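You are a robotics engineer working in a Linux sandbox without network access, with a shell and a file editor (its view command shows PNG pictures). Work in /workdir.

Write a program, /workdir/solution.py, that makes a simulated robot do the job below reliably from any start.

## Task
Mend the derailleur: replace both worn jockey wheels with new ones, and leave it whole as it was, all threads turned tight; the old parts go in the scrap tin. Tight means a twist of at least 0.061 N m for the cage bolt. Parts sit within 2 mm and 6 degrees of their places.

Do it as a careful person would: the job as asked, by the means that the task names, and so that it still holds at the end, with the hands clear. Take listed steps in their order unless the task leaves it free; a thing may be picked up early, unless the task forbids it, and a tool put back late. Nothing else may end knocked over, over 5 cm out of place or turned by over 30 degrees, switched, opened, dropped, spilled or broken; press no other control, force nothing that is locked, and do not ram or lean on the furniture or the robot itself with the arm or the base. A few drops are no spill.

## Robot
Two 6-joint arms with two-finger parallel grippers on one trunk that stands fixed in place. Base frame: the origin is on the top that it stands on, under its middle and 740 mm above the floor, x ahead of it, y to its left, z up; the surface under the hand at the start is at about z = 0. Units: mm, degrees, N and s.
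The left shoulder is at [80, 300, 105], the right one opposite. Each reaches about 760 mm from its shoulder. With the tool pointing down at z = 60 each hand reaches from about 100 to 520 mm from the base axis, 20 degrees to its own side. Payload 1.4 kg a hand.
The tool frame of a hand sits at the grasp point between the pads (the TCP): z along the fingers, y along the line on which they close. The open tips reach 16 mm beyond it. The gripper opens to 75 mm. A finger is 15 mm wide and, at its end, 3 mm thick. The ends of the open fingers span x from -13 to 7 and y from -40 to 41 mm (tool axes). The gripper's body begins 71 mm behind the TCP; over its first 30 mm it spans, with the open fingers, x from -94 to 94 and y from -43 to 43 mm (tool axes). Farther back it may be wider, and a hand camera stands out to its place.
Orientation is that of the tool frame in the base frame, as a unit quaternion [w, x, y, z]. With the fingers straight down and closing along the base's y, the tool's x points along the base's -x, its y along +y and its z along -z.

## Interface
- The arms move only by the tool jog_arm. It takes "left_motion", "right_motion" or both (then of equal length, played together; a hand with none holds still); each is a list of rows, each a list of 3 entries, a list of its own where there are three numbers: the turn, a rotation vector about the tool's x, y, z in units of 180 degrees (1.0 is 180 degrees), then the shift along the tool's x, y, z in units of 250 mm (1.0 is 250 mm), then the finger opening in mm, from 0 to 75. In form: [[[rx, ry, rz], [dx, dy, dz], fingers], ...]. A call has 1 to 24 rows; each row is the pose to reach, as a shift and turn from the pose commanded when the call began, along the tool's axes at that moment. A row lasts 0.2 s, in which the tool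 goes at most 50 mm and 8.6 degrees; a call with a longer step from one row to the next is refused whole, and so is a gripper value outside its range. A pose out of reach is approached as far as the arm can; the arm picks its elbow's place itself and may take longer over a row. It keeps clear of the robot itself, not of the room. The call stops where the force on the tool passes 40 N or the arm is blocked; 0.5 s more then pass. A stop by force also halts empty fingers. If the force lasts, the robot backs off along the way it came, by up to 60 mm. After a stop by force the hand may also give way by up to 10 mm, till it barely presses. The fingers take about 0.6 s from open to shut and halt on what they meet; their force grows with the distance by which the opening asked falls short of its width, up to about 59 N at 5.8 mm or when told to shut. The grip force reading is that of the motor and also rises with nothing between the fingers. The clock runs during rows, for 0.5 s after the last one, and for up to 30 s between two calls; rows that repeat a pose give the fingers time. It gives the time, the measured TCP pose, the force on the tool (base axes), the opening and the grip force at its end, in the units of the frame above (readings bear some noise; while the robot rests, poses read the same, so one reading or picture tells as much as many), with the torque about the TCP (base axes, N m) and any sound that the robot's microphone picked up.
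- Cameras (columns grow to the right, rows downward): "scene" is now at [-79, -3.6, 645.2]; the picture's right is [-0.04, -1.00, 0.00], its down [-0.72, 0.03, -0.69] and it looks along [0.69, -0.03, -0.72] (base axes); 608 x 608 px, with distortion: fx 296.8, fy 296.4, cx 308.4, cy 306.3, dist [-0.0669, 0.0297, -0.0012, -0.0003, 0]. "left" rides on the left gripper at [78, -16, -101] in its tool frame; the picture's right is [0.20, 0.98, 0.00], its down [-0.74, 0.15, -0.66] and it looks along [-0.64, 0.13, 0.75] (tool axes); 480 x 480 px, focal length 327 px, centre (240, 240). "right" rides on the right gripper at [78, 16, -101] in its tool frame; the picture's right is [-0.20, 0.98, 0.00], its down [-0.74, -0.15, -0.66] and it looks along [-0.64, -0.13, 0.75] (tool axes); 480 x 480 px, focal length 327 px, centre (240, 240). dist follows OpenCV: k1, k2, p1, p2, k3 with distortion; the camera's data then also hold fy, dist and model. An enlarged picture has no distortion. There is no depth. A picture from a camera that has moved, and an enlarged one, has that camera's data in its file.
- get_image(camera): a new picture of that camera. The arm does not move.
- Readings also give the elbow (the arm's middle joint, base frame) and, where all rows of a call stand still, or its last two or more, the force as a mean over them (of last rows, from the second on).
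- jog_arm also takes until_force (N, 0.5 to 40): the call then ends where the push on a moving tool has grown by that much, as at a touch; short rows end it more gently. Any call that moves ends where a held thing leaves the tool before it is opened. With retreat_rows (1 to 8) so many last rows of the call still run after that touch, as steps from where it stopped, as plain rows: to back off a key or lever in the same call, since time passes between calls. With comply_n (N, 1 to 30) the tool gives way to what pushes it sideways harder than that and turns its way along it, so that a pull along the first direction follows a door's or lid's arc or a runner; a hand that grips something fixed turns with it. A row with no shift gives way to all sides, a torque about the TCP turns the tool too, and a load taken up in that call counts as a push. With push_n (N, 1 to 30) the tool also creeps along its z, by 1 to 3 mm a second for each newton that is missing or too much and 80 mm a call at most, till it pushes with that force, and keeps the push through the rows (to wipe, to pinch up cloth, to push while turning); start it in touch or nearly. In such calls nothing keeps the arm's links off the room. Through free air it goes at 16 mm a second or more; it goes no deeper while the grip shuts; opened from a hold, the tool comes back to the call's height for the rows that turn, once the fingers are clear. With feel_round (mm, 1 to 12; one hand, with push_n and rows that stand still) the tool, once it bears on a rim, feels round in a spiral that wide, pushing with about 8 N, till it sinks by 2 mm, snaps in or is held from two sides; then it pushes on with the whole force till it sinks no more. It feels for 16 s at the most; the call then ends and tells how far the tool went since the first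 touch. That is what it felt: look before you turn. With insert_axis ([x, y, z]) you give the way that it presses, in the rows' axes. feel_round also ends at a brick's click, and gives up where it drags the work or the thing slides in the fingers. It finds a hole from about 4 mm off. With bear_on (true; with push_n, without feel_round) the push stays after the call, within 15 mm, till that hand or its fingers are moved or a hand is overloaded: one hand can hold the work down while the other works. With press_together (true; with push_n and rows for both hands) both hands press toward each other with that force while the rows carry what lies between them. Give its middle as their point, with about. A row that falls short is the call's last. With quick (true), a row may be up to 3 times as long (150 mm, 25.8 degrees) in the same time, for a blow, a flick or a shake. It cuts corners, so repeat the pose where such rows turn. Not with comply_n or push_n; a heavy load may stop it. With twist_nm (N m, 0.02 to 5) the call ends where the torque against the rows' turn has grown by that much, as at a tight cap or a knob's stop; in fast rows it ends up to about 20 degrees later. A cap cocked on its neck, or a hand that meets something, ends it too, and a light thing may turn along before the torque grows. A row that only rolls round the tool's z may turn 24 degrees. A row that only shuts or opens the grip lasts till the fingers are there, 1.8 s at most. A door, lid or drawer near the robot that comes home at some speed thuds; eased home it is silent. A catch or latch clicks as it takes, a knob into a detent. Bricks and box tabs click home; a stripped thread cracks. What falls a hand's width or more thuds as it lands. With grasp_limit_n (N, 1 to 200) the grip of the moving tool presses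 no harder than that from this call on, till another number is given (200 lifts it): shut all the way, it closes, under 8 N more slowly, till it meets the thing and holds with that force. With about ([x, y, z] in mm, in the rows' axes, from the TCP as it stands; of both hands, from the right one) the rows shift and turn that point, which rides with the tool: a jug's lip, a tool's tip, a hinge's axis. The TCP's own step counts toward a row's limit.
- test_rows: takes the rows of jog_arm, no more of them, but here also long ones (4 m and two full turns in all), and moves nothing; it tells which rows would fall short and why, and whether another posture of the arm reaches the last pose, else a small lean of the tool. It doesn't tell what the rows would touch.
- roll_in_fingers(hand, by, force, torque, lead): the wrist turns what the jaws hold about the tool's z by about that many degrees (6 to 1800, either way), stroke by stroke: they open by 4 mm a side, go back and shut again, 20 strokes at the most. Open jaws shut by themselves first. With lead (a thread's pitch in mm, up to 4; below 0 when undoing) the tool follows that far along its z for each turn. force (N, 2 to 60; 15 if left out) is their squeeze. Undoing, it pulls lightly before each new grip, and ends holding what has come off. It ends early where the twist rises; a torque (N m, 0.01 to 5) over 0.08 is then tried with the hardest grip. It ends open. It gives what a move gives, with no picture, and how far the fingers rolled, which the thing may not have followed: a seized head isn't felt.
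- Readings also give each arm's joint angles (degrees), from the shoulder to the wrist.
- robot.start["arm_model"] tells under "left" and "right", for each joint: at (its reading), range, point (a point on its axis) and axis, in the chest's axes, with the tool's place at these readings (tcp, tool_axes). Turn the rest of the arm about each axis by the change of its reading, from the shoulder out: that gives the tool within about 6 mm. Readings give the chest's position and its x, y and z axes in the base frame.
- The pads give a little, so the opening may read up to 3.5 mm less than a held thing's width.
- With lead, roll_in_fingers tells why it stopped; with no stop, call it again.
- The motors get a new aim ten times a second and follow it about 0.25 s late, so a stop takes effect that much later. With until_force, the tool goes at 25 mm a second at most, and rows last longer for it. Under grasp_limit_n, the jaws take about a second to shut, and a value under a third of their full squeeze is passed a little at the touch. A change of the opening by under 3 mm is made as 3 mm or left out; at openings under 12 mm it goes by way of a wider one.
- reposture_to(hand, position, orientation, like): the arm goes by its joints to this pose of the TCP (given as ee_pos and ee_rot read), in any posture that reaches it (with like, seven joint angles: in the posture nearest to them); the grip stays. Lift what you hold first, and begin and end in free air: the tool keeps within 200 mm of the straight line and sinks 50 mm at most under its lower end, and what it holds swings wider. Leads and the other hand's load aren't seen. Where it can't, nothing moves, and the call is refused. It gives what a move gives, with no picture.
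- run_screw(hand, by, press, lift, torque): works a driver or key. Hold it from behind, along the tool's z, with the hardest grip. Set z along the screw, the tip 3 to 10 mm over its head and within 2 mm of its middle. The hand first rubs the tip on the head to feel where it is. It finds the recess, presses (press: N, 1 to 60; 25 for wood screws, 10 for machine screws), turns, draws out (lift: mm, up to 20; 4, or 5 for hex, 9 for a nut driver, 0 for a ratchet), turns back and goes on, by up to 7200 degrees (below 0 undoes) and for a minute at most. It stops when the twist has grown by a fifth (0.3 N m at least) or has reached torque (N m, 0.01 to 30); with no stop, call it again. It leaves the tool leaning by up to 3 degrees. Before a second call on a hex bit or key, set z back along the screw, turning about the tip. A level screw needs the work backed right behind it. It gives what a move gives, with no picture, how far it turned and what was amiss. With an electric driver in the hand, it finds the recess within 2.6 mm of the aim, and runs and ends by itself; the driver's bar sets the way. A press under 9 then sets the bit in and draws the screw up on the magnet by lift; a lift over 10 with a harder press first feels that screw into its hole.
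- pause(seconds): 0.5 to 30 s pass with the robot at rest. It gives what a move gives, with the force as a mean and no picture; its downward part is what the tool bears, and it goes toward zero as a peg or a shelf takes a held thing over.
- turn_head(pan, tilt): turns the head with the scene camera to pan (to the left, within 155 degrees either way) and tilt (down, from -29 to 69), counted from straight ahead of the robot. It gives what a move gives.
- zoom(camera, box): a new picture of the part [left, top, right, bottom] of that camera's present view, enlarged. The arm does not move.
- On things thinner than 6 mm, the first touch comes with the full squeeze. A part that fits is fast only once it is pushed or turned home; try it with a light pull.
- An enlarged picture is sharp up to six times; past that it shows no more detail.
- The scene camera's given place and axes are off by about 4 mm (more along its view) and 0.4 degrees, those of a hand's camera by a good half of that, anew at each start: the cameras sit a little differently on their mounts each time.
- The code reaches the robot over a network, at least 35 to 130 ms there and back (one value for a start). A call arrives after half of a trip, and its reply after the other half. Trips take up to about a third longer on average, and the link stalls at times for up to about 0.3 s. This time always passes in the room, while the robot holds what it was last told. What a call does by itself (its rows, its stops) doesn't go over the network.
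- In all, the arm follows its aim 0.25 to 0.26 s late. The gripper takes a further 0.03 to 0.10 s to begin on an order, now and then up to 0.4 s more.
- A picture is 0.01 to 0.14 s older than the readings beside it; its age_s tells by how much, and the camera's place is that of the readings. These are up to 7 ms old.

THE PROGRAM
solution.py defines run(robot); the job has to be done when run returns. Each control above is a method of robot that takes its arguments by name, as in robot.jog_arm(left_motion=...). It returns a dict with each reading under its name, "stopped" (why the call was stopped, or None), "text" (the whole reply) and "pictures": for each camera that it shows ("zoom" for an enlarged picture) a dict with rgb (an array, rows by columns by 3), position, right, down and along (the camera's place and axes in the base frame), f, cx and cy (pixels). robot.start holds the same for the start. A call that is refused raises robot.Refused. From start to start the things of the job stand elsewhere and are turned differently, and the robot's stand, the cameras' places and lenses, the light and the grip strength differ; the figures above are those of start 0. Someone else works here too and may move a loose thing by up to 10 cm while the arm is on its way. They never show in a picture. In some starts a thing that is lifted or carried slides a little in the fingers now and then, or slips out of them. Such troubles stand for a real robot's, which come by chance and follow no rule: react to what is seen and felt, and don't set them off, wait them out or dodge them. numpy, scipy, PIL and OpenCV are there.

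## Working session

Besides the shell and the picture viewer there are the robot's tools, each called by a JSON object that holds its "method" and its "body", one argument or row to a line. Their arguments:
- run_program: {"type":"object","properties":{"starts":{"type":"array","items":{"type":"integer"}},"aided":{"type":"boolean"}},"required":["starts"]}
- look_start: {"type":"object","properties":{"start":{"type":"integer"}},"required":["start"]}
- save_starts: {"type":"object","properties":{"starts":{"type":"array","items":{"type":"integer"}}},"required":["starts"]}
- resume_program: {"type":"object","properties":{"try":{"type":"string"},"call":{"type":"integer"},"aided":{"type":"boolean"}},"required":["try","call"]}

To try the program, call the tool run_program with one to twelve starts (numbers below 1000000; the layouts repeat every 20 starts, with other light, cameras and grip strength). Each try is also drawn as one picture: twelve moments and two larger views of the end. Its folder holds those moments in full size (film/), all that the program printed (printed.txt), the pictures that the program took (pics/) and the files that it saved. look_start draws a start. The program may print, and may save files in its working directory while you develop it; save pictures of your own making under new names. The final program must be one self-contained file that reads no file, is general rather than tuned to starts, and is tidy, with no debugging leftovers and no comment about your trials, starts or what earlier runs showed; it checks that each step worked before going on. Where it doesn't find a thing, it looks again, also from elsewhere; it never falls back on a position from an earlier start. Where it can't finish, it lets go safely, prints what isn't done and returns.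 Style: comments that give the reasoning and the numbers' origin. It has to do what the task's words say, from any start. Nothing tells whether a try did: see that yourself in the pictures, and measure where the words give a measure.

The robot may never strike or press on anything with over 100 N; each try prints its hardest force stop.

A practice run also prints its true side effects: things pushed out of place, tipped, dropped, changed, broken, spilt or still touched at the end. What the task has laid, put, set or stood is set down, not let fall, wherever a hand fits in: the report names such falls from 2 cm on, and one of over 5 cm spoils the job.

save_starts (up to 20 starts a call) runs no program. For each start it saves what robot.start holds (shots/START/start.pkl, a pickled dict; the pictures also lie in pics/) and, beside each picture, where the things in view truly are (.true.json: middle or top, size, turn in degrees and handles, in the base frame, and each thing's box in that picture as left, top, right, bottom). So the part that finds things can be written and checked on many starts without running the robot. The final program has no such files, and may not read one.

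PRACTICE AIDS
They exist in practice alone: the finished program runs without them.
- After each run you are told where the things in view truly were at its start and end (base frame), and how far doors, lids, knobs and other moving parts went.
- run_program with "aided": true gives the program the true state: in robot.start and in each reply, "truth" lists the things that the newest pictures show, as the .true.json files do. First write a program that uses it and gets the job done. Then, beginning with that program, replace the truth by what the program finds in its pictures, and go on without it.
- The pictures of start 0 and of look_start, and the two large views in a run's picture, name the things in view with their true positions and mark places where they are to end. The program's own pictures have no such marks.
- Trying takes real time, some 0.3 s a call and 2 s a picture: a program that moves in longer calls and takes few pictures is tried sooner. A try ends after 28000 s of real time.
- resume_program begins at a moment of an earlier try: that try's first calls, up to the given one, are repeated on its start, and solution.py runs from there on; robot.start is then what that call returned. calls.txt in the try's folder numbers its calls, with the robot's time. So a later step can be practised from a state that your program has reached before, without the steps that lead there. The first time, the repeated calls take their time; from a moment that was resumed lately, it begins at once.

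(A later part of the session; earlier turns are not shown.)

```bash
cd /workdir/dev; cat p5_bench.py p6_job.py
```

```text
# ----------------------------------------------------------------------------------------------
# What stands where.
# ----------------------------------------------------------------------------------------------
def level(place, z, yaw=0.0):
    return Pose((place[0], place[1], z), about_z(yaw))


# Heights of the parts' origins when they are home.
WHEEL_Z, PLATE_Z, BOLT_Z = 50.0, 58.0, 50.0


class Bench:
    """The board's pose in the base frame, and all that is on it in the board frame."""

    def __init__(self, robot):
        self.robot, self.board, self.tin = robot, None, None
        self.posts = [post.copy() for post in POSTS]
        ends = ("right", "left")
        self.bolts = [Part(end + " cage bolt", BOLT, level(post, BOLT_Z)) for end, post in zip(ends, POSTS)]
        self.worn = [Part(end + " worn wheel", WORN, level(post, WHEEL_Z)) for end, post in zip(ends, POSTS)]
        self.new = [Part(end + " new wheel", NEW, level(peg, PEG_TOP + 4)) for end, peg in zip(ends, PEGS)]
        self.plate = Part("cage plate", PLATE, level(np.mean(POSTS, 0), PLATE_Z))
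        self.parts = [*self.bolts, *self.worn, *self.new, self.plate]
        self.hands = [Hand(robot, side, self) for side in ("right", "left")]

    def hulls(self, but=()):
        """Stand-ins for the loose parts, wherever they lie or are held."""
        held = {hand.load: hand.pose @ hand.grip for hand in self.hands if hand.load}
        return [solid for part in self.parts if part not in but for solid in placed(part.kind.hull, held.get(part, part.pose))]

    def landmarks(self):
        """The solids that a camera finds itself by, and those that may hide them."""
        return FIXTURES + DERAILLEUR, DRIVER + self.hulls() + (placed(TIN_HULL, self.tin) if self.tin else [])

    def tall(self):
        return DRIVER + BEHIND

    def obstacles(self, but=()):
        return FIXTURES[1:] + DERAILLEUR + DRIVER + BEHIND + placed(TIN_WALLS, self.tin) + self.hulls(but)

    def scene_view(self):
        """The head's view of the board, with the camera in the board frame; None if it is not seen."""
        whole = self.robot.zoom(camera="scene", box=[0, 0, 608, 608])["pictures"]["zoom"]
        view = View(whole, camera_of(whole))
        fit = find_board(view)
        note_fit("board", view, fit)  # DEV
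        if fit.agreeing < 200 or fit.share < 0.5:
            return None
        # The board lies flat; the fit's height and tilt are the camera's errors.
        board = level(view.on_level(view.project(fit.pose.p), 0.0)[0], 0.0, fit.pose.yaw)
        if self.board is None or norm(board.p - self.board.p) > 8 or abs(wrap(board.yaw - self.board.yaw)) > 2:
            self.board = board
            for hand in self.hands:
                hand.forget_board()
        view.camera = fit.pose.inverse() @ view.camera
        return view

    def survey(self):
        """Finds the board, turning the head if it must."""
        view = self.scene_view()
        for pan, tilt in ((0, 50), (30, 50), (-30, 50), (0, 35), (0, 65)):
            if view is None:
                self.robot.turn_head(pan=pan, tilt=tilt)
                view = self.scene_view()
        if view is None:
            raise Trouble("the job board is not to be seen")
        return view

    def see_tin(self, view, guess=None):
        """Where the tin seems to be, and the share of it that bears that out."""
        pose, share = find_tin(view, FIXTURES[1:] + DERAILLEUR + DRIVER + BEHIND + self.hulls(), guess)
        say("  tin", pose.p, "%.1f %.2f" % (pose.yaw, share), guess and pose.p - guess.p)  # DEV
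        return pose, share


# ----------------------------------------------------------------------------------------------
# Handling parts.
# ----------------------------------------------------------------------------------------------
def up(z):
    return vec(0, 0, z)


OVER_TIN = MAT_Z + TIN_HEIGHT + 12  # a hand comes no lower before it has looked where the tin is
SQUEEZE, FULL_GRIP = 40, 200        # N; shut at full speed, the jaws knock against a part that stands off their middle
TOO_DEAR = 5.0                      # of the costs that approach gives: about degrees of lean


@dataclass
class Seat:
    """Where a part is to go; rise is how much higher it stands when it lands beside its hole or pin."""
    pose: Pose
    rise: float = 0.0


class Handling:
    """Takes parts from place to place, with whichever hand suits."""

    def __init__(self, robot):
        self.robot, self.bench, self.working = robot, Bench(robot), None
        self.hands = self.bench.hands

    # -- getting about --------------------------------------------------------------------------
    def park(self, hand):
        """Beside the board's end, out of the other arm's way and of the head's view."""
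        place = vec(170, 450 if hand.side == "left" else -450, 130)
        hand.travel(self.bench.board.inverse() @ Pose(place, pointing_down(hand.arm.bearing(place))))

    def withdraw(self):
        if self.working:
            self.park(self.working)
        self.working = None

    def use(self, hand):
        """Only one hand is over the board at a time; it first learns how its readings err there."""
        if self.working is not hand:
            self.withdraw()
        self.working = hand
        if hand.seen_at is None:
            seen, side = 0, 1 if hand.side == "left" else -1
            for x, y, roll in ((-70, 70, 0), (-50, 40, 50), (-90, 110, -30), (-40, 120, 0), (-90, 0, 30)):
                place = vec(x, side * y, 100)
                hand.travel(hand.at(place, hand.bearing(place) - side * roll))
                seen += hand.look() is not None
                if seen == 2:
                    return
            raise Trouble("the %s hand's camera does not find the board" % hand.side)

    def look(self, hand):
        """A look that must succeed: where it fails, the hand rises a little and looks again."""
        for _ in range(3):
            view = hand.look()
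            if view:
                return view
            hand.move(hand.pose.shifted(z=12), 60)
        raise Trouble("the %s hand lost sight of the board" % hand.side)

    def find_tin(self):
        self.withdraw()
        tin, share = self.bench.see_tin(self.bench.survey())
        if share < 0.8:
            raise Trouble("the scrap tin is not to be seen")
        self.bench.tin = tin

    def hover(self, hand, place, yaw, opening=None):
        """Brings the steered point to a place, or as near above it as is safe from a tin that was moved."""
        hand.travel(hand.at(vec(*place[:2], max(place[2], OVER_TIN)), yaw), opening)
        view = self.look(hand)
        if place[2] < OVER_TIN:
            tin, share = self.bench.see_tin(view, self.bench.tin)
            moved = norm(tin.p - self.bench.tin.p)
            if moved > 10:
                self.find_tin()
                raise Trouble("the scrap tin seems to have been moved")
            if share > 0.35:
                self.bench.tin = tin

    # -- choosing a hand and its heading --------------------------------------------------------
    def approach(self, hand, part, pose, lift=6.0, sides=(-90, 90)):
        """The cost of having a hand on a part at a pose, and the best heading for it.  A round part is
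        taken any way; the plate is taken across its bar, with the hand turned to one of two sides."""
        kind, bearing, obstacles = part.kind, hand.bearing(pose.p), self.bench.obstacles(but=[part])
        if kind is PLATE:
            yaws = [pose.yaw + side for side in sides if abs(wrap(pose.yaw + side - bearing)) < 112]
        else:
            yaws = bearing + np.arange(-100, 101, 5)
        # The fingers are taken both open and shut, and 2 mm lower than they are meant to be.
        best, outline = (np.inf, 0.0), np.vstack([hand_outline(kind.opening), hand_outline(kind.width)]) + up(2)
        for yaw in yaws:
            tool = tips_at(pose.p, pose.p[2] + kind.tips, yaw)
            room, headroom = (room_between(tool(outline), solids) for solids in (obstacles, self.bench.tall()))
            cost = (hand.strain(tool.shifted(z=lift)) + 0.2 * max(0, 5 - room) + 2 * max(0, -room)
                    + 0.03 * max(0, 30 - headroom) + abs(wrap(yaw - bearing)) / 150)
            best = min(best, (cost, wrap(yaw)))
        return best

    def choose(self, part, seats):
        """The cheapest way of taking a part to one of some seats: cost, hand, seat and two headings."""
        ways = []
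        for hand in [hand for hand in self.hands if hand.load is part] or self.hands:
            sides = (-90, 90) if part.kind is PLATE else (0,)  # one side for both ends: it is not turned round
            if hand.load:
                sides = [wrap(hand.pose.yaw - (hand.pose @ hand.grip).yaw)]
            for side in sides:
                cost, yaw = (0.0, None) if hand.load else self.approach(hand, part, part.pose, sides=[side])
                for seat in seats:
                    cost_there, yaw_there = self.approach(hand, part, seat.pose, seat.rise + 2, [side])
                    ways.append((cost + cost_there, hand, seat, yaw, yaw_there))
        way = min(ways, key=lambda way: way[0] + 0.4 * (way[1] is not self.working))
        say("choose", part.name, np.array([w[0] for w in ways]), way[1].side, way[2].pose.p, way[3:])  # DEV
        return way

    def spots(self, part, taker=None):
        """A few bare places on the mat to lay a wheel or the plate, between the arms and in a taker's reach."""
        obstacles, outline = self.bench.obstacles(but=[part]), np.vstack([solid.outline for solid in part.kind.hull])
        outline = np.c_[outline, np.full(len(outline), 8.0)]
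        poses = [level((x, y), MAT_Z + 4, yaw) for x in range(-105, 60, 15) for y in range(-225, 230, 15) for yaw in (0, 90)
                 if part.kind is PLATE or yaw == 0]
        poses.sort(key=lambda pose: norm(self.bench.board(pose.p)[:2] - (240, 0)))
        bare = (pose for pose in poses if (np.abs(pose(outline)[:, :2]) < MAT_HALF).all()
                and room_between(pose(outline), obstacles) > 10)
        return [Seat(pose) for pose in itertools.islice(
            (pose for pose in bare if taker is None or self.approach(taker, part, pose)[0] < TOO_DEAR / 2), 6)]

    # -- seeing parts ---------------------------------------------------------------------------
    def see(self, hand, part, wide):
        """Finds a lying part again, within wide mm of where it was and at the same height."""
        kind, bolts = part.kind, [solid for bolt in self.bench.bolts for solid in placed(BOLT.hull, bolt.pose)]
        view = hand.zoom(part.pose.p, kind.radius + 8)
        fit = find_part(view, kind.shape, part.pose, spread_of((wide / 2, wide / 2, 0.3), (0.7, 0.7, 4)), bolts, kind.turns, wide)
        note_fit(part.name, view, fit, part.pose)  # DEV
        if fit.share < 0.35:
            raise Lost(part, "is not where it was")
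        part.pose = fit.pose

    def see_load(self, hand):
        """Finds how the load sits in the fingers now: it can slide and swing between the pads."""
        kind = hand.load.kind
        view = hand.zoom(hand.place + up(kind.top / 2), kind.radius + 8)
        tool, best = hand.pose, Fit(None)
        axes = block_diag(tool.R, tool.R)
        for wide in (None, 2.5, kind.radius / 3):
            if best.share < 0.75:
                fit = find_part(view, kind.shape, tool @ hand.grip, axes @ kind.slide @ axes.T, wide=wide)
                best = max(best, fit, key=lambda fit: fit.agreeing)
        note_fit("held " + hand.load.name, view, best if best.pose else fit, tool @ hand.grip)  # DEV
        if best.share > 0.4:
            hand.grip = tool.inverse() @ best.pose

    def see_post(self, hand, index):
        guess = level(self.bench.posts[index], POST_TOP)
        view = hand.zoom(guess.p, 14)
        fit = find_part(view, POST, guess, spread_of((1.5, 1.5, 0.01), 0.01), wide=3)
        note_fit("post %d" % index, view, fit, guess)  # DEV
        if fit.share < 0.5:
            raise Trouble("a post of the cage is not bare")
        self.bench.posts[index] = fit.pose.p[:2]

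    # -- taking and putting ---------------------------------------------------------------------
    def grasp(self, hand, part, yaw):
        """Shuts a hand on a part, and notes how it sits in the fingers while it still lies at a known height."""
        kind = part.kind
        clear = kind.top - kind.tips + 2

        def spot(rise):
            return part.pose.p + up(max(kind.tips, MAT_Z - part.pose.p[2]) + rise)

        def over(rise):
            return hand.at(spot(rise), yaw + wrap(part.pose.yaw + 90 - yaw, 180) if kind is PLATE else yaw)

        self.hover(hand, spot(clear + 6), yaw, kind.opening)
        if self.shows_well(part):
            self.see(hand, part, 9)
        hand.move(over(clear), 40)
        hand.settle(over(clear), 1.2, (-2, 2))
        hand.move(over(0), 25)
        hand.look()
        hand.settle(over(0), 1.0, (-0.8, 0.8), 1.5)
        if hand.place[2] > spot(1.6)[2]:
            raise Trouble("the fingers do not get down beside the %s" % part.name)
        hand.fingers(0, grasp_limit_n=SQUEEZE)
        if abs(hand.width - kind.width) > 2.5:
            show(hand, "bad width")  # DEV
            hand.fingers(kind.opening)
            raise Lost(part, "is not between the fingers")
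        hand.look()
        if kind in (NEW, PLATE):
            self.see(hand, part, 3)
        hand.load, hand.grip = part, hand.pose.inverse() @ part.pose
        if kind is BOLT:
            hand.grip.p[1] = 0.0  # the pads have centred it
        show(hand, "holds %s %s" % (part.name, hand.grip.p))  # DEV

    def put_back(self, hand, pose):
        """Lowers a load that has not come free to where it was taken, and lets go."""
        part = hand.load
        hand.move(pose, 15)
        hand.load = None
        hand.fingers(part.kind.opening)
        return Trouble("the %s does not come free" % part.name)

    def take(self, hand, part, yaw):
        self.grasp(hand, part, yaw)
        start = hand.pose
        if hand.move(start.shifted(z=13), 20) or hand.pose.p[2] < start.p[2] + 7:
            raise self.put_back(hand, start)

    def shows_well(self, part):
        """Bolts stand in known holes, and a worn wheel on the cage is black on black."""
        return part.kind is not BOLT and not (part.kind is WORN and part.pose.p[2] > WHEEL_Z - 2)

    def heading(self, hand, seat, yaw):
        """The heading near yaw at which the load lies as its seat does."""
        if hand.load.kind is not PLATE:
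            return yaw
        return yaw + wrap(seat.pose.yaw - (hand.at(seat.pose.p, yaw) @ hand.grip).yaw, 180)

    def insert(self, hand, seat, yaw):
        """Lowers the load onto its pin or into its hole.

        Sight and arm are good to some 0.6 mm, more than the play that there is, and the wrist is too soft to
        rub the load along the rim.  So it is set down lightly, and lifted to a spot nearby till it sinks.
        """
        kind, rim = hand.load.kind, seat.pose.p + up(seat.rise)
        give = 0.4  # mm by which the soft arm reads too low when it bears on something
        enough = min(3.3, give + 0.45 * seat.rise)  # chamfers alone let a wheel or a bolt in by up to 2.5 mm

        def over(aim, rise=0.0):
            return hand.at(rim + np.r_[aim, rise], self.heading(hand, seat, yaw))

        def land(aim):
            """Sets the load down at a spot; how far under the rim it gets."""
            hand.settle(over(aim), 0.5, (1, 4), 0.4 if kind is PLATE else 3, 3)
            hand.dip(rim[2] - 1.4 * enough - 1.8)
            say("   hop", hand.load.name, aim, hand.place - rim, "F %.0f t %.0f" % (hand.force[2], hand.reply["time"]))  # DEV
            return rim[2] - hand.place[2]

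        for radius, count in ((0, 3), (0.7, 5), (0, 2), (1.3, 8), (0.7, 5), (2.0, 12)):
            hand.move(over((0, 0), kind.hover), 40)
            hand.look()
            self.see_load(hand)
            if seat.rise < 5:
                # One camera leaves the load's place along its line of sight open by a mm or two, which is too
                # much for so shallow a seat.  A landing well beside the hole settles it.
                hand.move(over((3.5, 0), 2.5), 25)
                hand.look()
                sight = hand.grip.p - hand.mount.p
                hand.grip.p -= (land((3.5, 0)) - give) * sight / sight[2]
                hand.dip(rim[2] + 2.5, rest=True)
            hand.move(over((0, 0), 2.5), 25)
            hand.settle(over((0, 0)), 1.0, (1, 4), 0.6)
            hand.look()
            for aim in ring(0, 0, radius, count):
                if land(aim) > enough:
                    hand.follow(hand.line(over(hand.place[:2] - rim[:2], -seat.rise - 1.5), 12))
                    hand.look()
                    say("  home", hand.load.name, hand.place - seat.pose.p)  # DEV
                    if hand.place[2] < seat.pose.p[2] + 3:
                        return
                    break
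                hand.dip(rim[2] + 2.5, rest=True)
        raise Trouble("the %s does not go into its place" % hand.load.name)

    def put(self, hand, seat, yaw):
        part = hand.load
        self.hover(hand, seat.pose.p + up(seat.rise + part.kind.hover), self.heading(hand, seat, yaw))
        if seat.rise:
            self.insert(hand, seat, yaw)
        else:
            self.see_load(hand)
            near = hand.at(seat.pose.p + up(5), self.heading(hand, seat, yaw))
            hand.move(near, 50)
            hand.settle(near, 1.5, (-2, 2))
            hand.move(near.shifted(z=-6.5), 20)

    def release(self, hand, seat):
        part, pose = hand.load, hand.pose @ hand.grip
        hand.load, part.pose = None, level(pose.p, seat.pose.p[2], pose.yaw)
        hand.fingers(part.kind.width + 11)
        hand.move(hand.pose.shifted(z=part.kind.top - part.kind.tips + 10), 40)
        view = self.look(hand)
        if part.kind is BOLT:  # standing in the holder, its head is a grey spot on the wood
            part.pose = seat.pose
            tint = view.colours(part.pose.p + level_grid((-2, 2.1), (-2, 2.1), BOLT.top, 0.5))[0]
            stays = np.mean(tint > (GREY_TINT + WOOD_TINT) / 2) < 0.5
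        else:
            self.see(hand, part, 4)
            stays = norm(part.pose.p - seat.pose.p) < (3 if seat.rise else 10)
        if not stays:
            raise Lost(part, "did not stay in its place")
        check(self, hand, part)  # DEV

    def carry(self, part, seats, posts=()):
        """Takes a part to the best of some seats, which a function gives; posts are looked at first."""
        if posts:
            self.lay_aside()  # a load would hide them
        cost, hand, seat, yaw, yaw_there = self.choose(part, seats())
        if cost > TOO_DEAR and part.kind is not BOLT:  # no one hand can do it all: the mat is the go-between
            taker = min(self.hands, key=lambda hand: min(self.approach(hand, part, seat.pose)[0] for seat in seats()))
            self.move_part(part, self.spots(part, taker))
            cost, hand, seat, yaw, yaw_there = self.choose(part, seats())
        if posts:
            self.use(hand)
            self.hover(hand, vec(*seat.pose.p[:2], POST_TOP + 14), yaw_there, NEW.opening)
            for index in posts:
                self.see_post(hand, index)
        self.move_part(part, seats())

    def move_part(self, part, seats):
        cost, hand, seat, yaw, yaw_there = self.choose(part, seats) if seats else (np.inf,) + (None,) * 4
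        if cost > 3 * TOO_DEAR:
            raise Trouble("no hand can take the %s to its place" % part.name)
        self.use(hand)
        if hand.load is None:
            self.take(hand, part, yaw)
        self.put(hand, seat, yaw_there)
        self.release(hand, seat)

    def lay_aside(self):
        """Frees the hands: a bolt goes to its hole in the holder, anything else onto the mat."""
        for part in [hand.load for hand in self.hands if hand.load]:
            self.move_part(part, self.holder_seats(part) if part.kind is BOLT else self.spots(part))

    def holder_seats(self, bolt):
        return [Seat(level(HOLES[self.bench.bolts.index(bolt)], HOLDER_TOP - 8), 8)]
```

{"method": "run_program", "body": {
  "starts": [47,54,52,53,58,55,42,49],
  "aided": true
}}

```text
start 47: the program ran to its end; ended at 1605 s after 930 calls; force stops 0; side effects: none; picture: runs/033_start47/film.png
truly, at the start (base frame, mm): red jockey wheel middle [265.0, 190.0, 25.0], turned -90.0 degrees; red jockey wheel middle [265.0, 275.0, 25.0], turned -90.0 degrees; silver cage plate middle [295.0, 45.0, 56.0], turned -90.0 degrees; worn jockey wheel middle [295.0, 81.0, 50.0], turned -90.0 degrees; worn jockey wheel middle [295.0, 9.0, 50.0], turned -90.0 degrees; scrap tin top [380.0, -170.0, 13.0], turned -90.0 degrees; scrap tin middle [380.0, -170.0, 22.0], turned -90.0 degrees; long-cage derailleur middle [349.0, 70.0, 32.0], turned -90.0 degrees; yellow hex driver middle [420.0, -65.0, 71.0], turned -90.0 degrees; derailleur job board middle [335.0, 45.0, 25.0], turned -90.0 degrees; derailleur leaflet middle [591.0, 48.0, 133.0], turned -89.0 degrees
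truly, at the end (base frame, mm): red jockey wheel middle [295.0, 9.0, 50.0], turned -105.0 degrees; red jockey wheel middle [296.0, 81.0, 50.0], turned 174.0 degrees; silver cage plate middle [295.0, 45.0, 56.0], turned -91.0 degrees; cage bolt middle [296.0, 81.0, 57.0], turned 2.0 degrees; cage bolt middle [295.0, 9.0, 57.0], turned -94.0 degrees; worn jockey wheel middle [402.0, -170.0, 17.0], turned 163.0 degrees; worn jockey wheel middle [354.0, -170.0, 17.0], turned -136.0 degrees; scrap tin top [380.0, -171.0, 13.0], turned -90.0 degrees; scrap tin middle [380.0, -171.0, 22.0], turned -90.0 degrees; long-cage derailleur middle [349.0, 69.0, 32.0], turned -91.0 degrees; derailleur job board middle [335.0, 44.0, 25.0], turned -90.0 degrees
Both jockey wheels are replaced and both bolts are tight.

start 54: the program ran to its end; ended at 1685 s after 961 calls; force stops 0; side effects: none; picture: runs/033_start54/film.png
truly, at the start (base frame, mm): red jockey wheel middle [215.0, 90.0, 25.0], turned -90.0 degrees; red jockey wheel middle [215.0, 175.0, 25.0], turned -90.0 degrees; silver cage plate middle [245.0, -55.0, 56.0], turned -90.0 degrees; worn jockey wheel middle [245.0, -19.0, 50.0], turned -90.0 degrees; worn jockey wheel middle [245.0, -91.0, 50.0], turned -90.0 degrees; scrap tin top [260.0, -189.0, 13.0], turned -95.0 degrees; yellow hex driver middle [370.0, -165.0, 71.0], turned -90.0 degrees; scrap tin middle [260.0, -189.0, 22.0], turned -95.0 degrees; derailleur job board middle [285.0, -55.0, 25.0], turned -90.0 degrees; derailleur leaflet middle [552.0, -31.0, 133.0], turned -91.0 degrees; long-cage derailleur middle [298.0, -30.0, 32.0], turned -90.0 degrees
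truly, at the end (base frame, mm): red jockey wheel middle [246.0, -92.0, 50.0], turned -116.0 degrees; red jockey wheel middle [245.0, -20.0, 50.0], turned -163.0 degrees; silver cage plate middle [245.0, -56.0, 56.0], turned -89.0 degrees; cage bolt middle [245.0, -20.0, 57.0], turned 128.0 degrees; cage bolt middle [245.0, -92.0, 57.0], turned -30.0 degrees; worn jockey wheel middle [291.0, -195.0, 17.0], turned -20.0 degrees; worn jockey wheel middle [238.0, -188.0, 17.0], turned -136.0 degrees; scrap tin top [264.0, -190.0, 13.0], turned -95.0 degrees; scrap tin middle [264.0, -190.0, 22.0], turned -95.0 degrees; yellow hex driver middle [369.0, -166.0, 71.0], turned -90.0 degrees; derailleur job board middle [284.0, -56.0, 25.0], turned -90.0 degrees
Both jockey wheels are replaced and both bolts are tight.

start 52: the program ran to its end; ended at 1368 s after 763 calls; force stops 0; side effects: none; picture: runs/033_start52/film.png
truly, at the start (base frame, mm): red jockey wheel middle [265.0, 40.0, 25.0], turned -90.0 degrees; red jockey wheel middle [265.0, 125.0, 25.0], turned -90.0 degrees; silver cage plate middle [295.0, -105.0, 56.0], turned -90.0 degrees; worn jockey wheel middle [295.0, -69.0, 50.0], turned -90.0 degrees; worn jockey wheel middle [295.0, -141.0, 50.0], turned -90.0 degrees; scrap tin top [380.0, -320.0, 13.0], turned -90.0 degrees; scrap tin middle [380.0, -320.0, 22.0], turned -90.0 degrees; yellow hex driver middle [420.0, -215.0, 71.0], turned -90.0 degrees; derailleur job board middle [335.0, -105.0, 25.0], turned -90.0 degrees; long-cage derailleur middle [349.0, -80.0, 32.0], turned -90.0 degrees; derailleur leaflet middle [591.0, -75.0, 133.0], turned -88.0 degrees
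truly, at the end (base frame, mm): red jockey wheel middle [294.0, -141.0, 50.0], turned -107.0 degrees; red jockey wheel middle [294.0, -69.0, 50.0], turned -13.0 degrees; silver cage plate middle [294.0, -105.0, 56.0], turned -90.0 degrees; cage bolt middle [294.0, -69.0, 57.0], turned 9.0 degrees; cage bolt middle [294.0, -141.0, 57.0], turned -16.0 degrees; worn jockey wheel middle [404.0, -319.0, 17.0], turned -147.0 degrees; worn jockey wheel middle [354.0, -320.0, 17.0], turned -133.0 degrees; scrap tin top [379.0, -320.0, 13.0], turned -90.0 degrees; scrap tin middle [379.0, -320.0, 22.0], turned -90.0 degrees; yellow hex driver middle [419.0, -215.0, 71.0], turned -90.0 degrees; derailleur job board middle [334.0, -105.0, 25.0], turned -90.0 degrees
Both jockey wheels are replaced and both bolts are tight.

start 53: the program ran to its end; ended at 1208 s after 621 calls; force stops 0; side effects: none; picture: runs/033_start53/film.png
truly, at the start (base frame, mm): red jockey wheel middle [215.0, 90.0, 25.0], turned -90.0 degrees; red jockey wheel middle [215.0, 175.0, 25.0], turned -90.0 degrees; silver cage plate middle [245.0, -55.0, 56.0], turned -90.0 degrees; worn jockey wheel middle [245.0, -19.0, 50.0], turned -90.0 degrees; worn jockey wheel middle [245.0, -91.0, 50.0], turned -90.0 degrees; scrap tin top [280.0, -182.0, 13.0], turned -177.0 degrees; yellow hex driver middle [370.0, -165.0, 71.0], turned -90.0 degrees; scrap tin middle [280.0, -182.0, 22.0], turned -177.0 degrees; derailleur job board middle [285.0, -55.0, 25.0], turned -90.0 degrees; derailleur leaflet middle [532.0, -24.0, 133.0], turned -90.0 degrees; long-cage derailleur middle [299.0, -30.0, 32.0], turned -90.0 degrees
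truly, at the end (base frame, mm): red jockey wheel middle [246.0, -92.0, 50.0], turned -115.0 degrees; red jockey wheel middle [246.0, -19.0, 50.0], turned -160.0 degrees; silver cage plate middle [246.0, -55.0, 56.0], turned -90.0 degrees; cage bolt middle [246.0, -19.0, 57.0], turned -16.0 degrees; cage bolt middle [246.0, -91.0, 57.0], turned -21.0 degrees; worn jockey wheel middle [281.0, -207.0, 17.0], turned -58.0 degrees; worn jockey wheel middle [279.0, -155.0, 17.0], turned -38.0 degrees; scrap tin top [280.0, -182.0, 13.0], turned -177.0 degrees; scrap tin middle [280.0, -182.0, 22.0], turned -177.0 degrees; yellow hex driver middle [370.0, -165.0, 71.0], turned -90.0 degrees; derailleur job board middle [285.0, -55.0, 25.0], turned -90.0 degrees
Both jockey wheels are replaced and both bolts are tight.

start 58: the program ran to its end; ended at 1299 s after 682 calls; force stops 0; side effects: none; picture: runs/033_start58/film.png
truly, at the start (base frame, mm): red jockey wheel middle [215.0, 140.0, 25.0], turned -90.0 degrees; red jockey wheel middle [215.0, 225.0, 25.0], turned -90.0 degrees; silver cage plate middle [245.0, -5.0, 56.0], turned -90.0 degrees; worn jockey wheel middle [245.0, 31.0, 50.0], turned -90.0 degrees; worn jockey wheel middle [245.0, -41.0, 50.0], turned -90.0 degrees; scrap tin top [330.0, -220.0, 13.0], turned -90.0 degrees; scrap tin middle [330.0, -220.0, 22.0], turned -90.0 degrees; yellow hex driver middle [370.0, -115.0, 71.0], turned -90.0 degrees; long-cage derailleur middle [299.0, 20.0, 32.0], turned -90.0 degrees; derailleur leaflet middle [551.0, -29.0, 133.0], turned -89.0 degrees; derailleur job board middle [285.0, -5.0, 25.0], turned -90.0 degrees
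truly, at the end (base frame, mm): red jockey wheel middle [245.0, -42.0, 50.0], turned -29.0 degrees; red jockey wheel middle [244.0, 30.0, 50.0], turned -175.0 degrees; silver cage plate middle [245.0, -6.0, 56.0], turned -89.0 degrees; cage bolt middle [244.0, 30.0, 57.0], turned -12.0 degrees; cage bolt middle [245.0, -42.0, 57.0], turned -42.0 degrees; worn jockey wheel middle [356.0, -220.0, 17.0], turned -153.0 degrees; worn jockey wheel middle [302.0, -220.0, 17.0], turned -131.0 degrees; scrap tin top [330.0, -221.0, 13.0], turned -90.0 degrees; scrap tin middle [330.0, -221.0, 22.0], turned -90.0 degrees; yellow hex driver middle [369.0, -116.0, 71.0], turned -90.0 degrees; long-cage derailleur middle [298.0, 19.0, 32.0], turned -89.0 degrees
Both jockey wheels are replaced and both bolts are tight.

start 55: the program ran to its end; ended at 930 s after 544 calls; force stops 0; side effects: none; picture: runs/033_start55/film.png
truly, at the start (base frame, mm): red jockey wheel middle [265.0, 90.0, 25.0], turned -90.0 degrees; red jockey wheel middle [265.0, 175.0, 25.0], turned -90.0 degrees; silver cage plate middle [295.0, -55.0, 56.0], turned -90.0 degrees; worn jockey wheel middle [295.0, -19.0, 50.0], turned -90.0 degrees; worn jockey wheel middle [295.0, -91.0, 50.0], turned -90.0 degrees; scrap tin top [380.0, -270.0, 13.0], turned -90.0 degrees; scrap tin middle [380.0, -270.0, 22.0], turned -90.0 degrees; yellow hex driver middle [420.0, -165.0, 71.0], turned -90.0 degrees; derailleur job board middle [335.0, -55.0, 25.0], turned -90.0 degrees; derailleur leaflet middle [597.0, -58.0, 133.0], turned -93.0 degrees; long-cage derailleur middle [349.0, -30.0, 32.0], turned -90.0 degrees
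truly, at the end (base frame, mm): red jockey wheel middle [295.0, -91.0, 50.0], turned -160.0 degrees; red jockey wheel middle [295.0, -20.0, 50.0], turned -167.0 degrees; silver cage plate middle [297.0, -57.0, 58.0], turned -90.0 degrees; cage bolt middle [241.0, -157.0, 26.0], turned -101.0 degrees; cage bolt middle [240.0, -185.0, 26.0], turned -88.0 degrees; worn jockey wheel middle [406.0, -269.0, 17.0], turned -144.0 degrees; worn jockey wheel middle [353.0, -270.0, 17.0], turned -135.0 degrees; scrap tin top [380.0, -270.0, 13.0], turned -90.0 degrees; scrap tin middle [380.0, -270.0, 22.0], turned -90.0 degrees; yellow hex driver middle [420.0, -165.0, 71.0], turned -90.0 degrees; derailleur job board middle [335.0, -55.0, 25.0], turned -90.0 degrees
Stopped: the cage plate did not stay in its place.  Not done: putting the cage plate back; starting the right cage bolt; starting the left cage bolt; tightening the left cage bolt; tightening the right cage bolt.

start 42: the program ran to its end; ended at 1125 s after 629 calls; force stops 0; side effects: none; picture: runs/033_start42/film.png
truly, at the start (base frame, mm): red jockey wheel middle [265.0, 140.0, 25.0], turned -90.0 degrees; red jockey wheel middle [265.0, 225.0, 25.0], turned -90.0 degrees; silver cage plate middle [295.0, -5.0, 56.0], turned -90.0 degrees; worn jockey wheel middle [295.0, 31.0, 50.0], turned -90.0 degrees; worn jockey wheel middle [295.0, -41.0, 50.0], turned -90.0 degrees; scrap tin top [380.0, -220.0, 13.0], turned -90.0 degrees; scrap tin middle [380.0, -220.0, 22.0], turned -90.0 degrees; yellow hex driver middle [420.0, -115.0, 71.0], turned -90.0 degrees; long-cage derailleur middle [349.0, 20.0, 32.0], turned -90.0 degrees; derailleur job board middle [335.0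, -5.0, 25.0], turned -90.0 degrees; derailleur leaflet middle [602.0, -10.0, 133.0], turned -93.0 degrees
truly, at the end (base frame, mm): red jockey wheel middle [229.0, 13.0, 13.0], turned -112.0 degrees; red jockey wheel middle [265.0, 225.0, 25.0], turned -90.0 degrees; silver cage plate middle [251.0, -219.0, 22.0], turned -91.0 degrees; cage bolt middle [240.0, -106.0, 26.0], turned -103.0 degrees; worn jockey wheel middle [406.0, -217.0, 17.0], turned -141.0 degrees; worn jockey wheel middle [355.0, -218.0, 17.0], turned -132.0 degrees; scrap tin top [380.0, -220.0, 13.0], turned -90.0 degrees; scrap tin middle [380.0, -220.0, 22.0], turned -90.0 degrees; yellow hex driver middle [420.0, -115.0, 71.0], turned -90.0 degrees
Stopped: the scrap tin seems to have been moved.  Not done: fitting the right new wheel; fitting the left new wheel; putting the cage plate back; starting the right cage bolt; starting the left cage bolt; tightening the left cage bolt; tightening the right cage bolt.

start 49: the program ran to its end; ended at 1410 s after 790 calls; force stops 0; side effects: none; picture: runs/033_start49/film.png
truly, at the start (base frame, mm): red jockey wheel middle [265.0, 190.0, 25.0], turned -90.0 degrees; red jockey wheel middle [265.0, 275.0, 25.0], turned -90.0 degrees; silver cage plate middle [295.0, 45.0, 56.0], turned -90.0 degrees; worn jockey wheel middle [295.0, 81.0, 50.0], turned -90.0 degrees; worn jockey wheel middle [295.0, 9.0, 50.0], turned -90.0 degrees; scrap tin top [380.0, -170.0, 13.0], turned -90.0 degrees; scrap tin middle [380.0, -170.0, 22.0], turned -90.0 degrees; long-cage derailleur middle [349.0, 70.0, 32.0], turned -90.0 degrees; yellow hex driver middle [420.0, -65.0, 71.0], turned -90.0 degrees; derailleur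 job board middle [335.0, 45.0, 25.0], turned -90.0 degrees; derailleur leaflet middle [603.0, 80.0, 133.0], turned -93.0 degrees
truly, at the end (base frame, mm): red jockey wheel middle [295.0, 9.0, 50.0], turned -102.0 degrees; red jockey wheel middle [296.0, 81.0, 50.0], turned 169.0 degrees; silver cage plate middle [295.0, 45.0, 56.0], turned -91.0 degrees; cage bolt middle [296.0, 81.0, 57.0], turned 1.0 degrees; cage bolt middle [294.0, 9.0, 57.0], turned -12.0 degrees; worn jockey wheel middle [404.0, -168.0, 17.0], turned 116.0 degrees; worn jockey wheel middle [352.0, -171.0, 17.0], turned -138.0 degrees; scrap tin top [380.0, -171.0, 13.0], turned -90.0 degrees; scrap tin middle [380.0, -171.0, 22.0], turned -90.0 degrees; long-cage derailleur middle [349.0, 69.0, 32.0], turned -91.0 degrees
Both jockey wheels are replaced and both bolts are tight.
```

```bash
cd /workdir; cat dev/lg.sh; dev/lg.sh 033_start55 200 | tail -70
```

```text
#!/bin/bash
sed 's/np.float64//g' /workdir/runs/$1/dev.txt | grep -v "^CHECKPOINT\|^bolt hand" | cut -c1-${2:-200}
  tin [  47.5 -217.5    9. ] 2.0 0.64 [ 2.5 -2.5  0. ]
  fit 26 held left worn wheel 99 0.64 [  71.38 -214.92   46.6 ] yaw -59.6 tilt 0.3 moved [ 0.42 -0.61 -0.81] [-0.09  0.34 -5.06]
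  fit 27 left worn wheel 107 0.6 [  70.66 -215.04   17.04] yaw -59.7 tilt 0.6 moved [ 0.18 -0.47  0.04] [ 0.44 -0.34  0.07]
DONE left worn wheel [  70.66 -215.04   17.04] t 540.7 calls 283 [([406.0, -269.0, 17.0], -144.0, 0), ([353.0, -270.0, 17.0], -135.0, 0)]
STEP 8 fitting the right new wheel [283, 540.7]
choose right new wheel [1.11 1.49] right [-39.57 -36.62  50.  ] ((112.15421991738282), (41.692851837245854))
  fit 28 post 0 88 1.0 [-40.3  -37.15  56.  ] yaw 0.0 tilt 0.0 moved [-0.73 -0.53  0.  ] [ 0. -0.  0.]
choose right new wheel [0.97 1.35] right [-40.3  -37.15  50.  ] ((112.15421991738282), (41.70998988450313))
  tin [  47.5 -217.5    9. ] 2.0 0.00 [0. 0. 0.]
  fit 29 right new wheel 211 0.91 [-69.82 145.13  24.78] yaw -8.2 tilt 0.3 moved [ 0.18  0.13 -0.22] [ 0.28  0.1  -8.22]
  fit 30 right new wheel 165 0.84 [-69.73 146.05  25.22] yaw -8.2 tilt 0.7 moved [0.09 0.92 0.44] [0.38 0.24 0.04]
holds right new wheel [-2.06 -0.14 12.06] r t 573.4 tip [-69.08 144.11  22.27] yaw 112.2 tilt 0.2 w 46.7 grip 37.0 F [-1.4 -0.6 -0.6] T [0.0, 0.01, 0.01]  
  fit 31 held right new wheel 165 0.84 [-39.94 -37.24  65.45] yaw -78.7 tilt 0.3 moved [-0.33 -0.18  0.58] [-0.4   0.25  0.01]
   hop right new wheel [0. 0.] [-0.31 -0.24 -2.04] F 2 t 592
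   hop right new wheel [0. 0.] [ 0.38 -0.1  -5.33] F 2 t 600
  home right new wheel [ 0.8   0.52 -1.21]
  fit 32 right new wheel 207 0.88 [-39.64 -36.6   49.34] yaw -78.6 tilt 0.1 moved [-0.14  0.03 -0.66] [-0.08 -0.05  0.13]
DONE right new wheel [-39.64 -36.6   49.34] t 605.8 calls 327 [([295.0, -92.0, 50.0], -160.0, 0), ([265.0, 175.0, 25.0], -90.0, 0)]
STEP 9 fitting the left new wheel [327, 605.8]
choose left new wheel [6.5  0.37] left [-40.77  35.51  50.  ] ((-30.711153642585316), (-108.5898083849163))
  fit 33 post 1 88 1.0 [-39.98  36.09  56.  ] yaw 0.0 tilt 0.0 moved [0.79 0.58 0.  ] [-0.  0.  0.]
choose left new wheel [6.47 0.37] left [-39.98  36.09  50.  ] ((-30.711153642585316), (-108.44659996386054))
  tin [  47.5 -217.5    9. ] 2.0 0.00 [0. 0. 0.]
  fit 34 left new wheel 246 0.9 [-69.9  229.94  24.47] yaw -8.2 tilt 0.2 moved [ 0.1  -0.06 -0.53] [ 0.13 -0.2  -8.19]
  fit 35 left new wheel 183 0.87 [-68.92 229.96  24.38] yaw -8.1 tilt 0.4 moved [ 0.98  0.02 -0.09] [-0.08 -0.19  0.05]
holds left new wheel [ 0.23  0.03 12.08] l t 645.9 tip [-68.75 229.82  21.46] yaw -30.8 tilt 0.3 w 47.1 grip 36.9 F [ 0.1 -0.2  0.5] T [0.02, 0.0, 0.01]  
  fit 36 held left new wheel 189 0.85 [-38.67  36.97  66.02] yaw -85.6 tilt 0.1 moved [ 0.   -0.07 -0.  ] [-0.03 -0.15 -0.02]
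   hop left new wheel [0. 0.] [ 0.61 -0.18 -1.89] F 3 t 668
   hop left new wheel [0. 0.] [-0.21  0.69 -1.69] F 2 t 676
   hop left new wheel [0. 0.] [ 1.06 -0.15 -1.96] F 3 t 684
  fit 37 held left new wheel 172 0.82 [-37.98  36.01  65.03] yaw -85.9 tilt 1.4 moved [-0.    0.03  0.04] [-1.31  0.57 -0.04]
   hop left new wheel [0.7 0. ] [ 0.96  0.43 -1.75] F 1 t 697
   hop left new wheel [0.22 0.67] [-0.    1.39 -2.16] F 1 t 704
   hop left new wheel [-0.57  0.41] [-0.58  0.59 -2.13] F 2 t 712
   hop left new wheel [-0.57 -0.41] [ 0.79 -1.61 -1.61] F 1 t 720
   hop left new wheel [ 0.22 -0.67] [ 0.59 -0.76 -1.86] F 1 t 726
  fit 38 held left new wheel 198 0.85 [-38.97  36.62  64.53] yaw -85.9 tilt 4.6 moved [0.01 0.02 0.24] [-4.47  1.52 -0.01]
   hop left new wheel [0. 0.] [ 0.12  0.51 -1.79] F 2 t 745
   hop left new wheel [0. 0.] [ 0.04  1.26 -1.7 ] F 1 t 753
  fit 39 held left new wheel 178 0.82 [-38.8   35.75  64.87] yaw -86.2 tilt 0.7 moved [-0.01  0.05  0.04] [-0.91  0.46 -0.01]
   hop left new wheel [1.3 0. ] [ 1.72  1.02 -1.54] F 2 t 770
   hop left new wheel [0.92 0.92] [ 0.08  0.34 -1.66] F -0 t 776
   hop left new wheel [0.  1.3] [ 0.69  1.77 -2.03] F 0 t 784
   hop left new wheel [-0.92  0.92] [-0.56  1.03 -1.8 ] F 2 t 791
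   hop left new wheel [-1.3  0. ] [-1.   -0.1  -4.59] F -0 t 798
  home left new wheel [-0.06 -0.55  0.01]
  fit 40 left new wheel 216 0.9 [-40.08  35.35  49.74] yaw -85.6 tilt 0.1 moved [-0.04 -0.2  -0.26] [0.01 0.14 0.15]
DONE left new wheel [-40.08  35.35  49.74] t 803.9 calls 458 [([295.0, -91.0, 50.0], -160.0, 0), ([295.0, -20.0, 50.0], -167.0, 0)]
STEP 10 putting the cage plate back [458, 803.9]
choose cage plate [  inf  1.7  91.86   inf] right [-40.14  -0.53  58.  ] (89.30726343367309, 89.74973814796681)
  fit 41 post 0 77 0.88 [-40.05 -37.11  56.  ] yaw 0.0 tilt 0.0 moved [0.25 0.04 0.  ] [ 0. -0.  0.]
  fit 42 post 1 87 0.99 [-40.12  34.66  56.  ] yaw 0.0 tilt 0.0 moved [-0.14 -1.43  0.  ] [ 0. -0.  0.]
choose cage plate [  inf  1.57 92.05   inf] right [-40.09  -1.22  58.  ] (89.30726343367309, 90.05679839673655)
  tin [  47.5 -215.     9. ] 2.0 0.43 [0.  2.5 0. ]
  fit 43 cage plate 167 0.77 [ -84.53 -215.85   23.83] yaw -0.6 tilt 1.3 moved [-0.13 -0.02 -0.03] [-0.45 -0.1   0.14]
  fit 44 cage plate 76 0.64 [ -83.98 -215.72   23.81] yaw -0.4 tilt 0.8 moved [ 0.54  0.13 -0.02] [ 0.58 -0.    0.14]
holds cage plate [-0.64  0.26 10.79] r t 843.9 tip [ -83.72 -216.3    19.59] yaw 89.7 tilt 0.7 w 14.8 grip 35.0 F [ 0.7  0.7 -0.1] T [0.04, 0.03, 0.02]  
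  fit 45 held cage plate 88 0.75 [-39.1   -1.65  66.31] yaw 0.6 tilt 1.1 moved [ 0.04  0.56 -1.03] [0.88 0.07 0.4 ]
   hop cage plate (3.5, 0) [ 3.96 -0.08 -0.38] F 3 t 863
   hop cage plate [0. 0.] [ 0.2  -0.3  -0.37] F 1 t 874
   hop cage plate [0. 0.] [ 0.29  0.82 -0.97] F 1 t 878
   hop cage plate [0. 0.] [ 0.34  0.69 -1.23] F 1 t 886
  fit 46 held cage plate 89 0.73 [-39.43  -0.64  63.52] yaw 0.1 tilt 0.9 moved [ 0.1   0.06 -0.16] [ 0.81  0.05 -0.11]
   hop cage plate (3.5, 0) [ 4.39  0.6  -0.23] F 2 t 897
   hop cage plate [0.7 0. ] [ 1.91  0.01 -0.92] F 2 t 906
   hop cage plate [0.22 0.67] [ 1.63  0.22 -1.4 ] F 2 t 914
  home cage plate [ 1.83 -0.72  1.29]
  fit 47 cage plate 120 0.59 [-36.83  -1.26  58.02] yaw 0.4 tilt 0.5 moved [1.42 0.68 0.02] [0.49 0.25 0.3 ]
TROUBLE the cage plate did not stay in its place [538, 918.5]
   snapshot [('red jockey wheel', [295.0, -91.0, 50.0], -160.0, 0), ('red jockey wheel', [295.0, -20.0, 50.0], -167.0, 0), ('silver cage plate', [297.0, -57.0, 58.0], -90.0, 10), ('cage bolt', [241.0,
```

```bash
cd /workdir; dev/lg.sh 033_start42 200 | tail -60
```

```text
   hop right new wheel [-0.92  0.92] [-0.27  1.69 -2.21] F 2 t 781
   hop right new wheel [-1.3  0. ] [-0.82 -0.56 -2.33] F 1 t 789
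   hop right new wheel [-0.92 -0.92] [-0.7  -0.49 -2.37] F 1 t 796
   hop right new wheel [-0.  -1.3] [ 0.64 -0.54 -2.31] F 1 t 804
   hop right new wheel [ 0.92 -0.92] [ 1.12 -1.08 -2.  ] F 2 t 813
  fit 36 held right new wheel 195 0.84 [-39.96 -32.45  63.07] yaw -101.6 tilt 0.6 moved [-0.01 -0.03  0.01] [-0.66  0.25  0.42]
   hop right new wheel [0.7 0. ] [ 1.6  -0.01 -2.25] F 2 t 828
   hop right new wheel [0.22 0.67] [ 1.19  0.38 -1.95] F 2 t 836
   hop right new wheel [-0.57  0.41] [-0.13 -0.29 -2.36] F 1 t 843
   hop right new wheel [-0.57 -0.41] [ 0.55 -0.27 -2.42] F 4 t 850
   hop right new wheel [ 0.22 -0.67] [ 1.08 -1.54 -2.24] F 1 t 858
  fit 37 held right new wheel 192 0.84 [-38.89 -32.6   64.45] yaw -101.4 tilt 0.2 moved [0.   0.03 0.1 ] [-0.21 -0.06  0.23]
   hop right new wheel [2. 0.] [ 2.24 -1.12 -1.99] F 2 t 873
   hop right new wheel [1.73 1.  ] [ 2.41  0.71 -1.76] F 1 t 879
   hop right new wheel [1.   1.73] [ 1.62  1.76 -1.95] F 1 t 887
   hop right new wheel [0. 2.] [ 0.63  2.52 -2.32] F 0 t 895
   hop right new wheel [-1.    1.73] [-0.59  2.49 -2.18] F 0 t 902
   hop right new wheel [-1.73  1.  ] [-1.17  1.28 -2.15] F 1 t 910
   hop right new wheel [-2.  0.] [-1.09 -0.47 -2.26] F 1 t 918
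   hop right new wheel [-1.73 -1.  ] [-1.55 -1.14 -2.13] F 2 t 926
   hop right new wheel [-1.   -1.73] [-0.77 -0.95 -2.18] F 2 t 934
   hop right new wheel [-0. -2.] [ 0.64 -1.97 -2.21] F 2 t 942
   hop right new wheel [ 1.   -1.73] [ 1.28 -1.35 -2.39] F 2 t 950
   hop right new wheel [ 1.73 -1.  ] [ 2.01 -1.29 -2.28] F 3 t 956
TROUBLE the right new wheel does not go into its place [565, 957.8]
choose right new wheel [0.67 0.03 0.13 0.37 0.07 0.2 ] left [-105.   15.   13.] (None, (-65.71918233124657))
  tin [  35. -185.    9.] 2.0 0.00 [-12.5  32.5   0. ]
  fit 38 board 650 0.88 [330.51 -11.24   0.87] yaw 0.0 tilt 0.3 moved [0. 0. 0.] [0. 0. 0.]
  tin [  50.  -217.5    9. ] -0.0 1.05 None
TROUBLE the scrap tin seems to have been moved [574, 979.7]
choose right new wheel [0.67 0.03 0.13 0.37 0.07 0.2 ] left [-105.   15.   13.] (None, (-65.71918233124657))
  tin [  35.  -187.5    9. ] -0.0 0.00 [-15.  30.   0.]
  fit 39 board 633 0.86 [330.56 -11.24   0.86] yaw 0.0 tilt 0.3 moved [0. 0. 0.] [0. 0. 0.]
  tin [  50.  -217.5    9. ] -0.0 1.06 None
TROUBLE the scrap tin seems to have been moved [582, 1002.4]
choose right new wheel [0.67 0.03 0.13 0.37 0.07 0.2 ] left [-105.   15.   13.] (None, (-65.71918233124657))
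  tin [  35. -190.    9.] -0.0 0.01 [-15.   27.5   0. ]
  fit 40 board 650 0.88 [330.56 -11.25   0.88] yaw 0.0 tilt 0.3 moved [0. 0. 0.] [0. 0. 0.]
  tin [  50.  -217.5    9. ] -0.0 1.06 None
TROUBLE the scrap tin seems to have been moved [590, 1024.7]
choose right new wheel [0.67 0.03 0.13 0.37 0.07 0.2 ] left [-105.   15.   13.] (None, (-65.71918233124657))
  tin [  35.  -187.5    9. ] -0.0 0.00 [-15.  30.   0.]
  fit 41 board 645 0.88 [330.53 -11.28   0.89] yaw 0.0 tilt 0.3 moved [0. 0. 0.] [0. 0. 0.]
  tin [  50.  -217.5    9. ] -0.0 1.05 None
TROUBLE the scrap tin seems to have been moved [598, 1047.5]
choose right new wheel [0.67 0.03 0.13 0.37 0.07 0.2 ] left [-105.   15.   13.] (None, (-65.71918233124657))
  tin [  37.5 -187.5    9. ] -0.0 0.00 [-12.5  30.    0. ]
  fit 42 board 647 0.88 [330.55 -11.25   0.9 ] yaw 0.0 tilt 0.3 moved [0. 0. 0.] [0. 0. 0.]
  tin [  50.  -217.5    9. ] -0.0 1.05 None
TROUBLE the scrap tin seems to have been moved [606, 1070.1]
choose right new wheel [0.67 0.03 0.13 0.37 0.07 0.2 ] left [-105.   15.   13.] (None, (-65.71918233124657))
  tin [  35.  -187.5    9. ] -0.0 0.00 [-15.  30.   0.]
  fit 43 board 645 0.88 [330.54 -11.25   0.86] yaw 0.0 tilt 0.3 moved [0. 0. 0.] [0. 0. 0.]
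  tin [  50.  -217.5    9. ] -0.0 1.05 None
TROUBLE the scrap tin seems to have been moved [614, 1093.0]
choose right new wheel [0.67 0.03 0.13 0.37 0.07 0.2 ] left [-105.   15.   13.] (None, (-65.71918233124657))
  tin [  50.  -217.5    9. ] -0.0 -0.00 [0. 0. 0.]
  fit 44 held right new wheel 216 0.86 [-104.77   16.95   48.77] yaw -29.9 tilt 3.5 moved [-0.09  0.17  0.5 ] [-2.57 -2.26  0.74]
  fit 45 right new wheel 235 0.84 [-105.69   17.88   12.55] yaw -30.1 tilt 0.2 moved [-0.67  1.91 -0.45] [-0.19  0.02  0.07]
DONE right new wheel [-105.69   17.88   12.55] t 1114.3 calls 626 [([229.0, 13.0, 13.0], -112.0, 0), ([265.0, 225.0, 25.0], -90.0, 0)]
```

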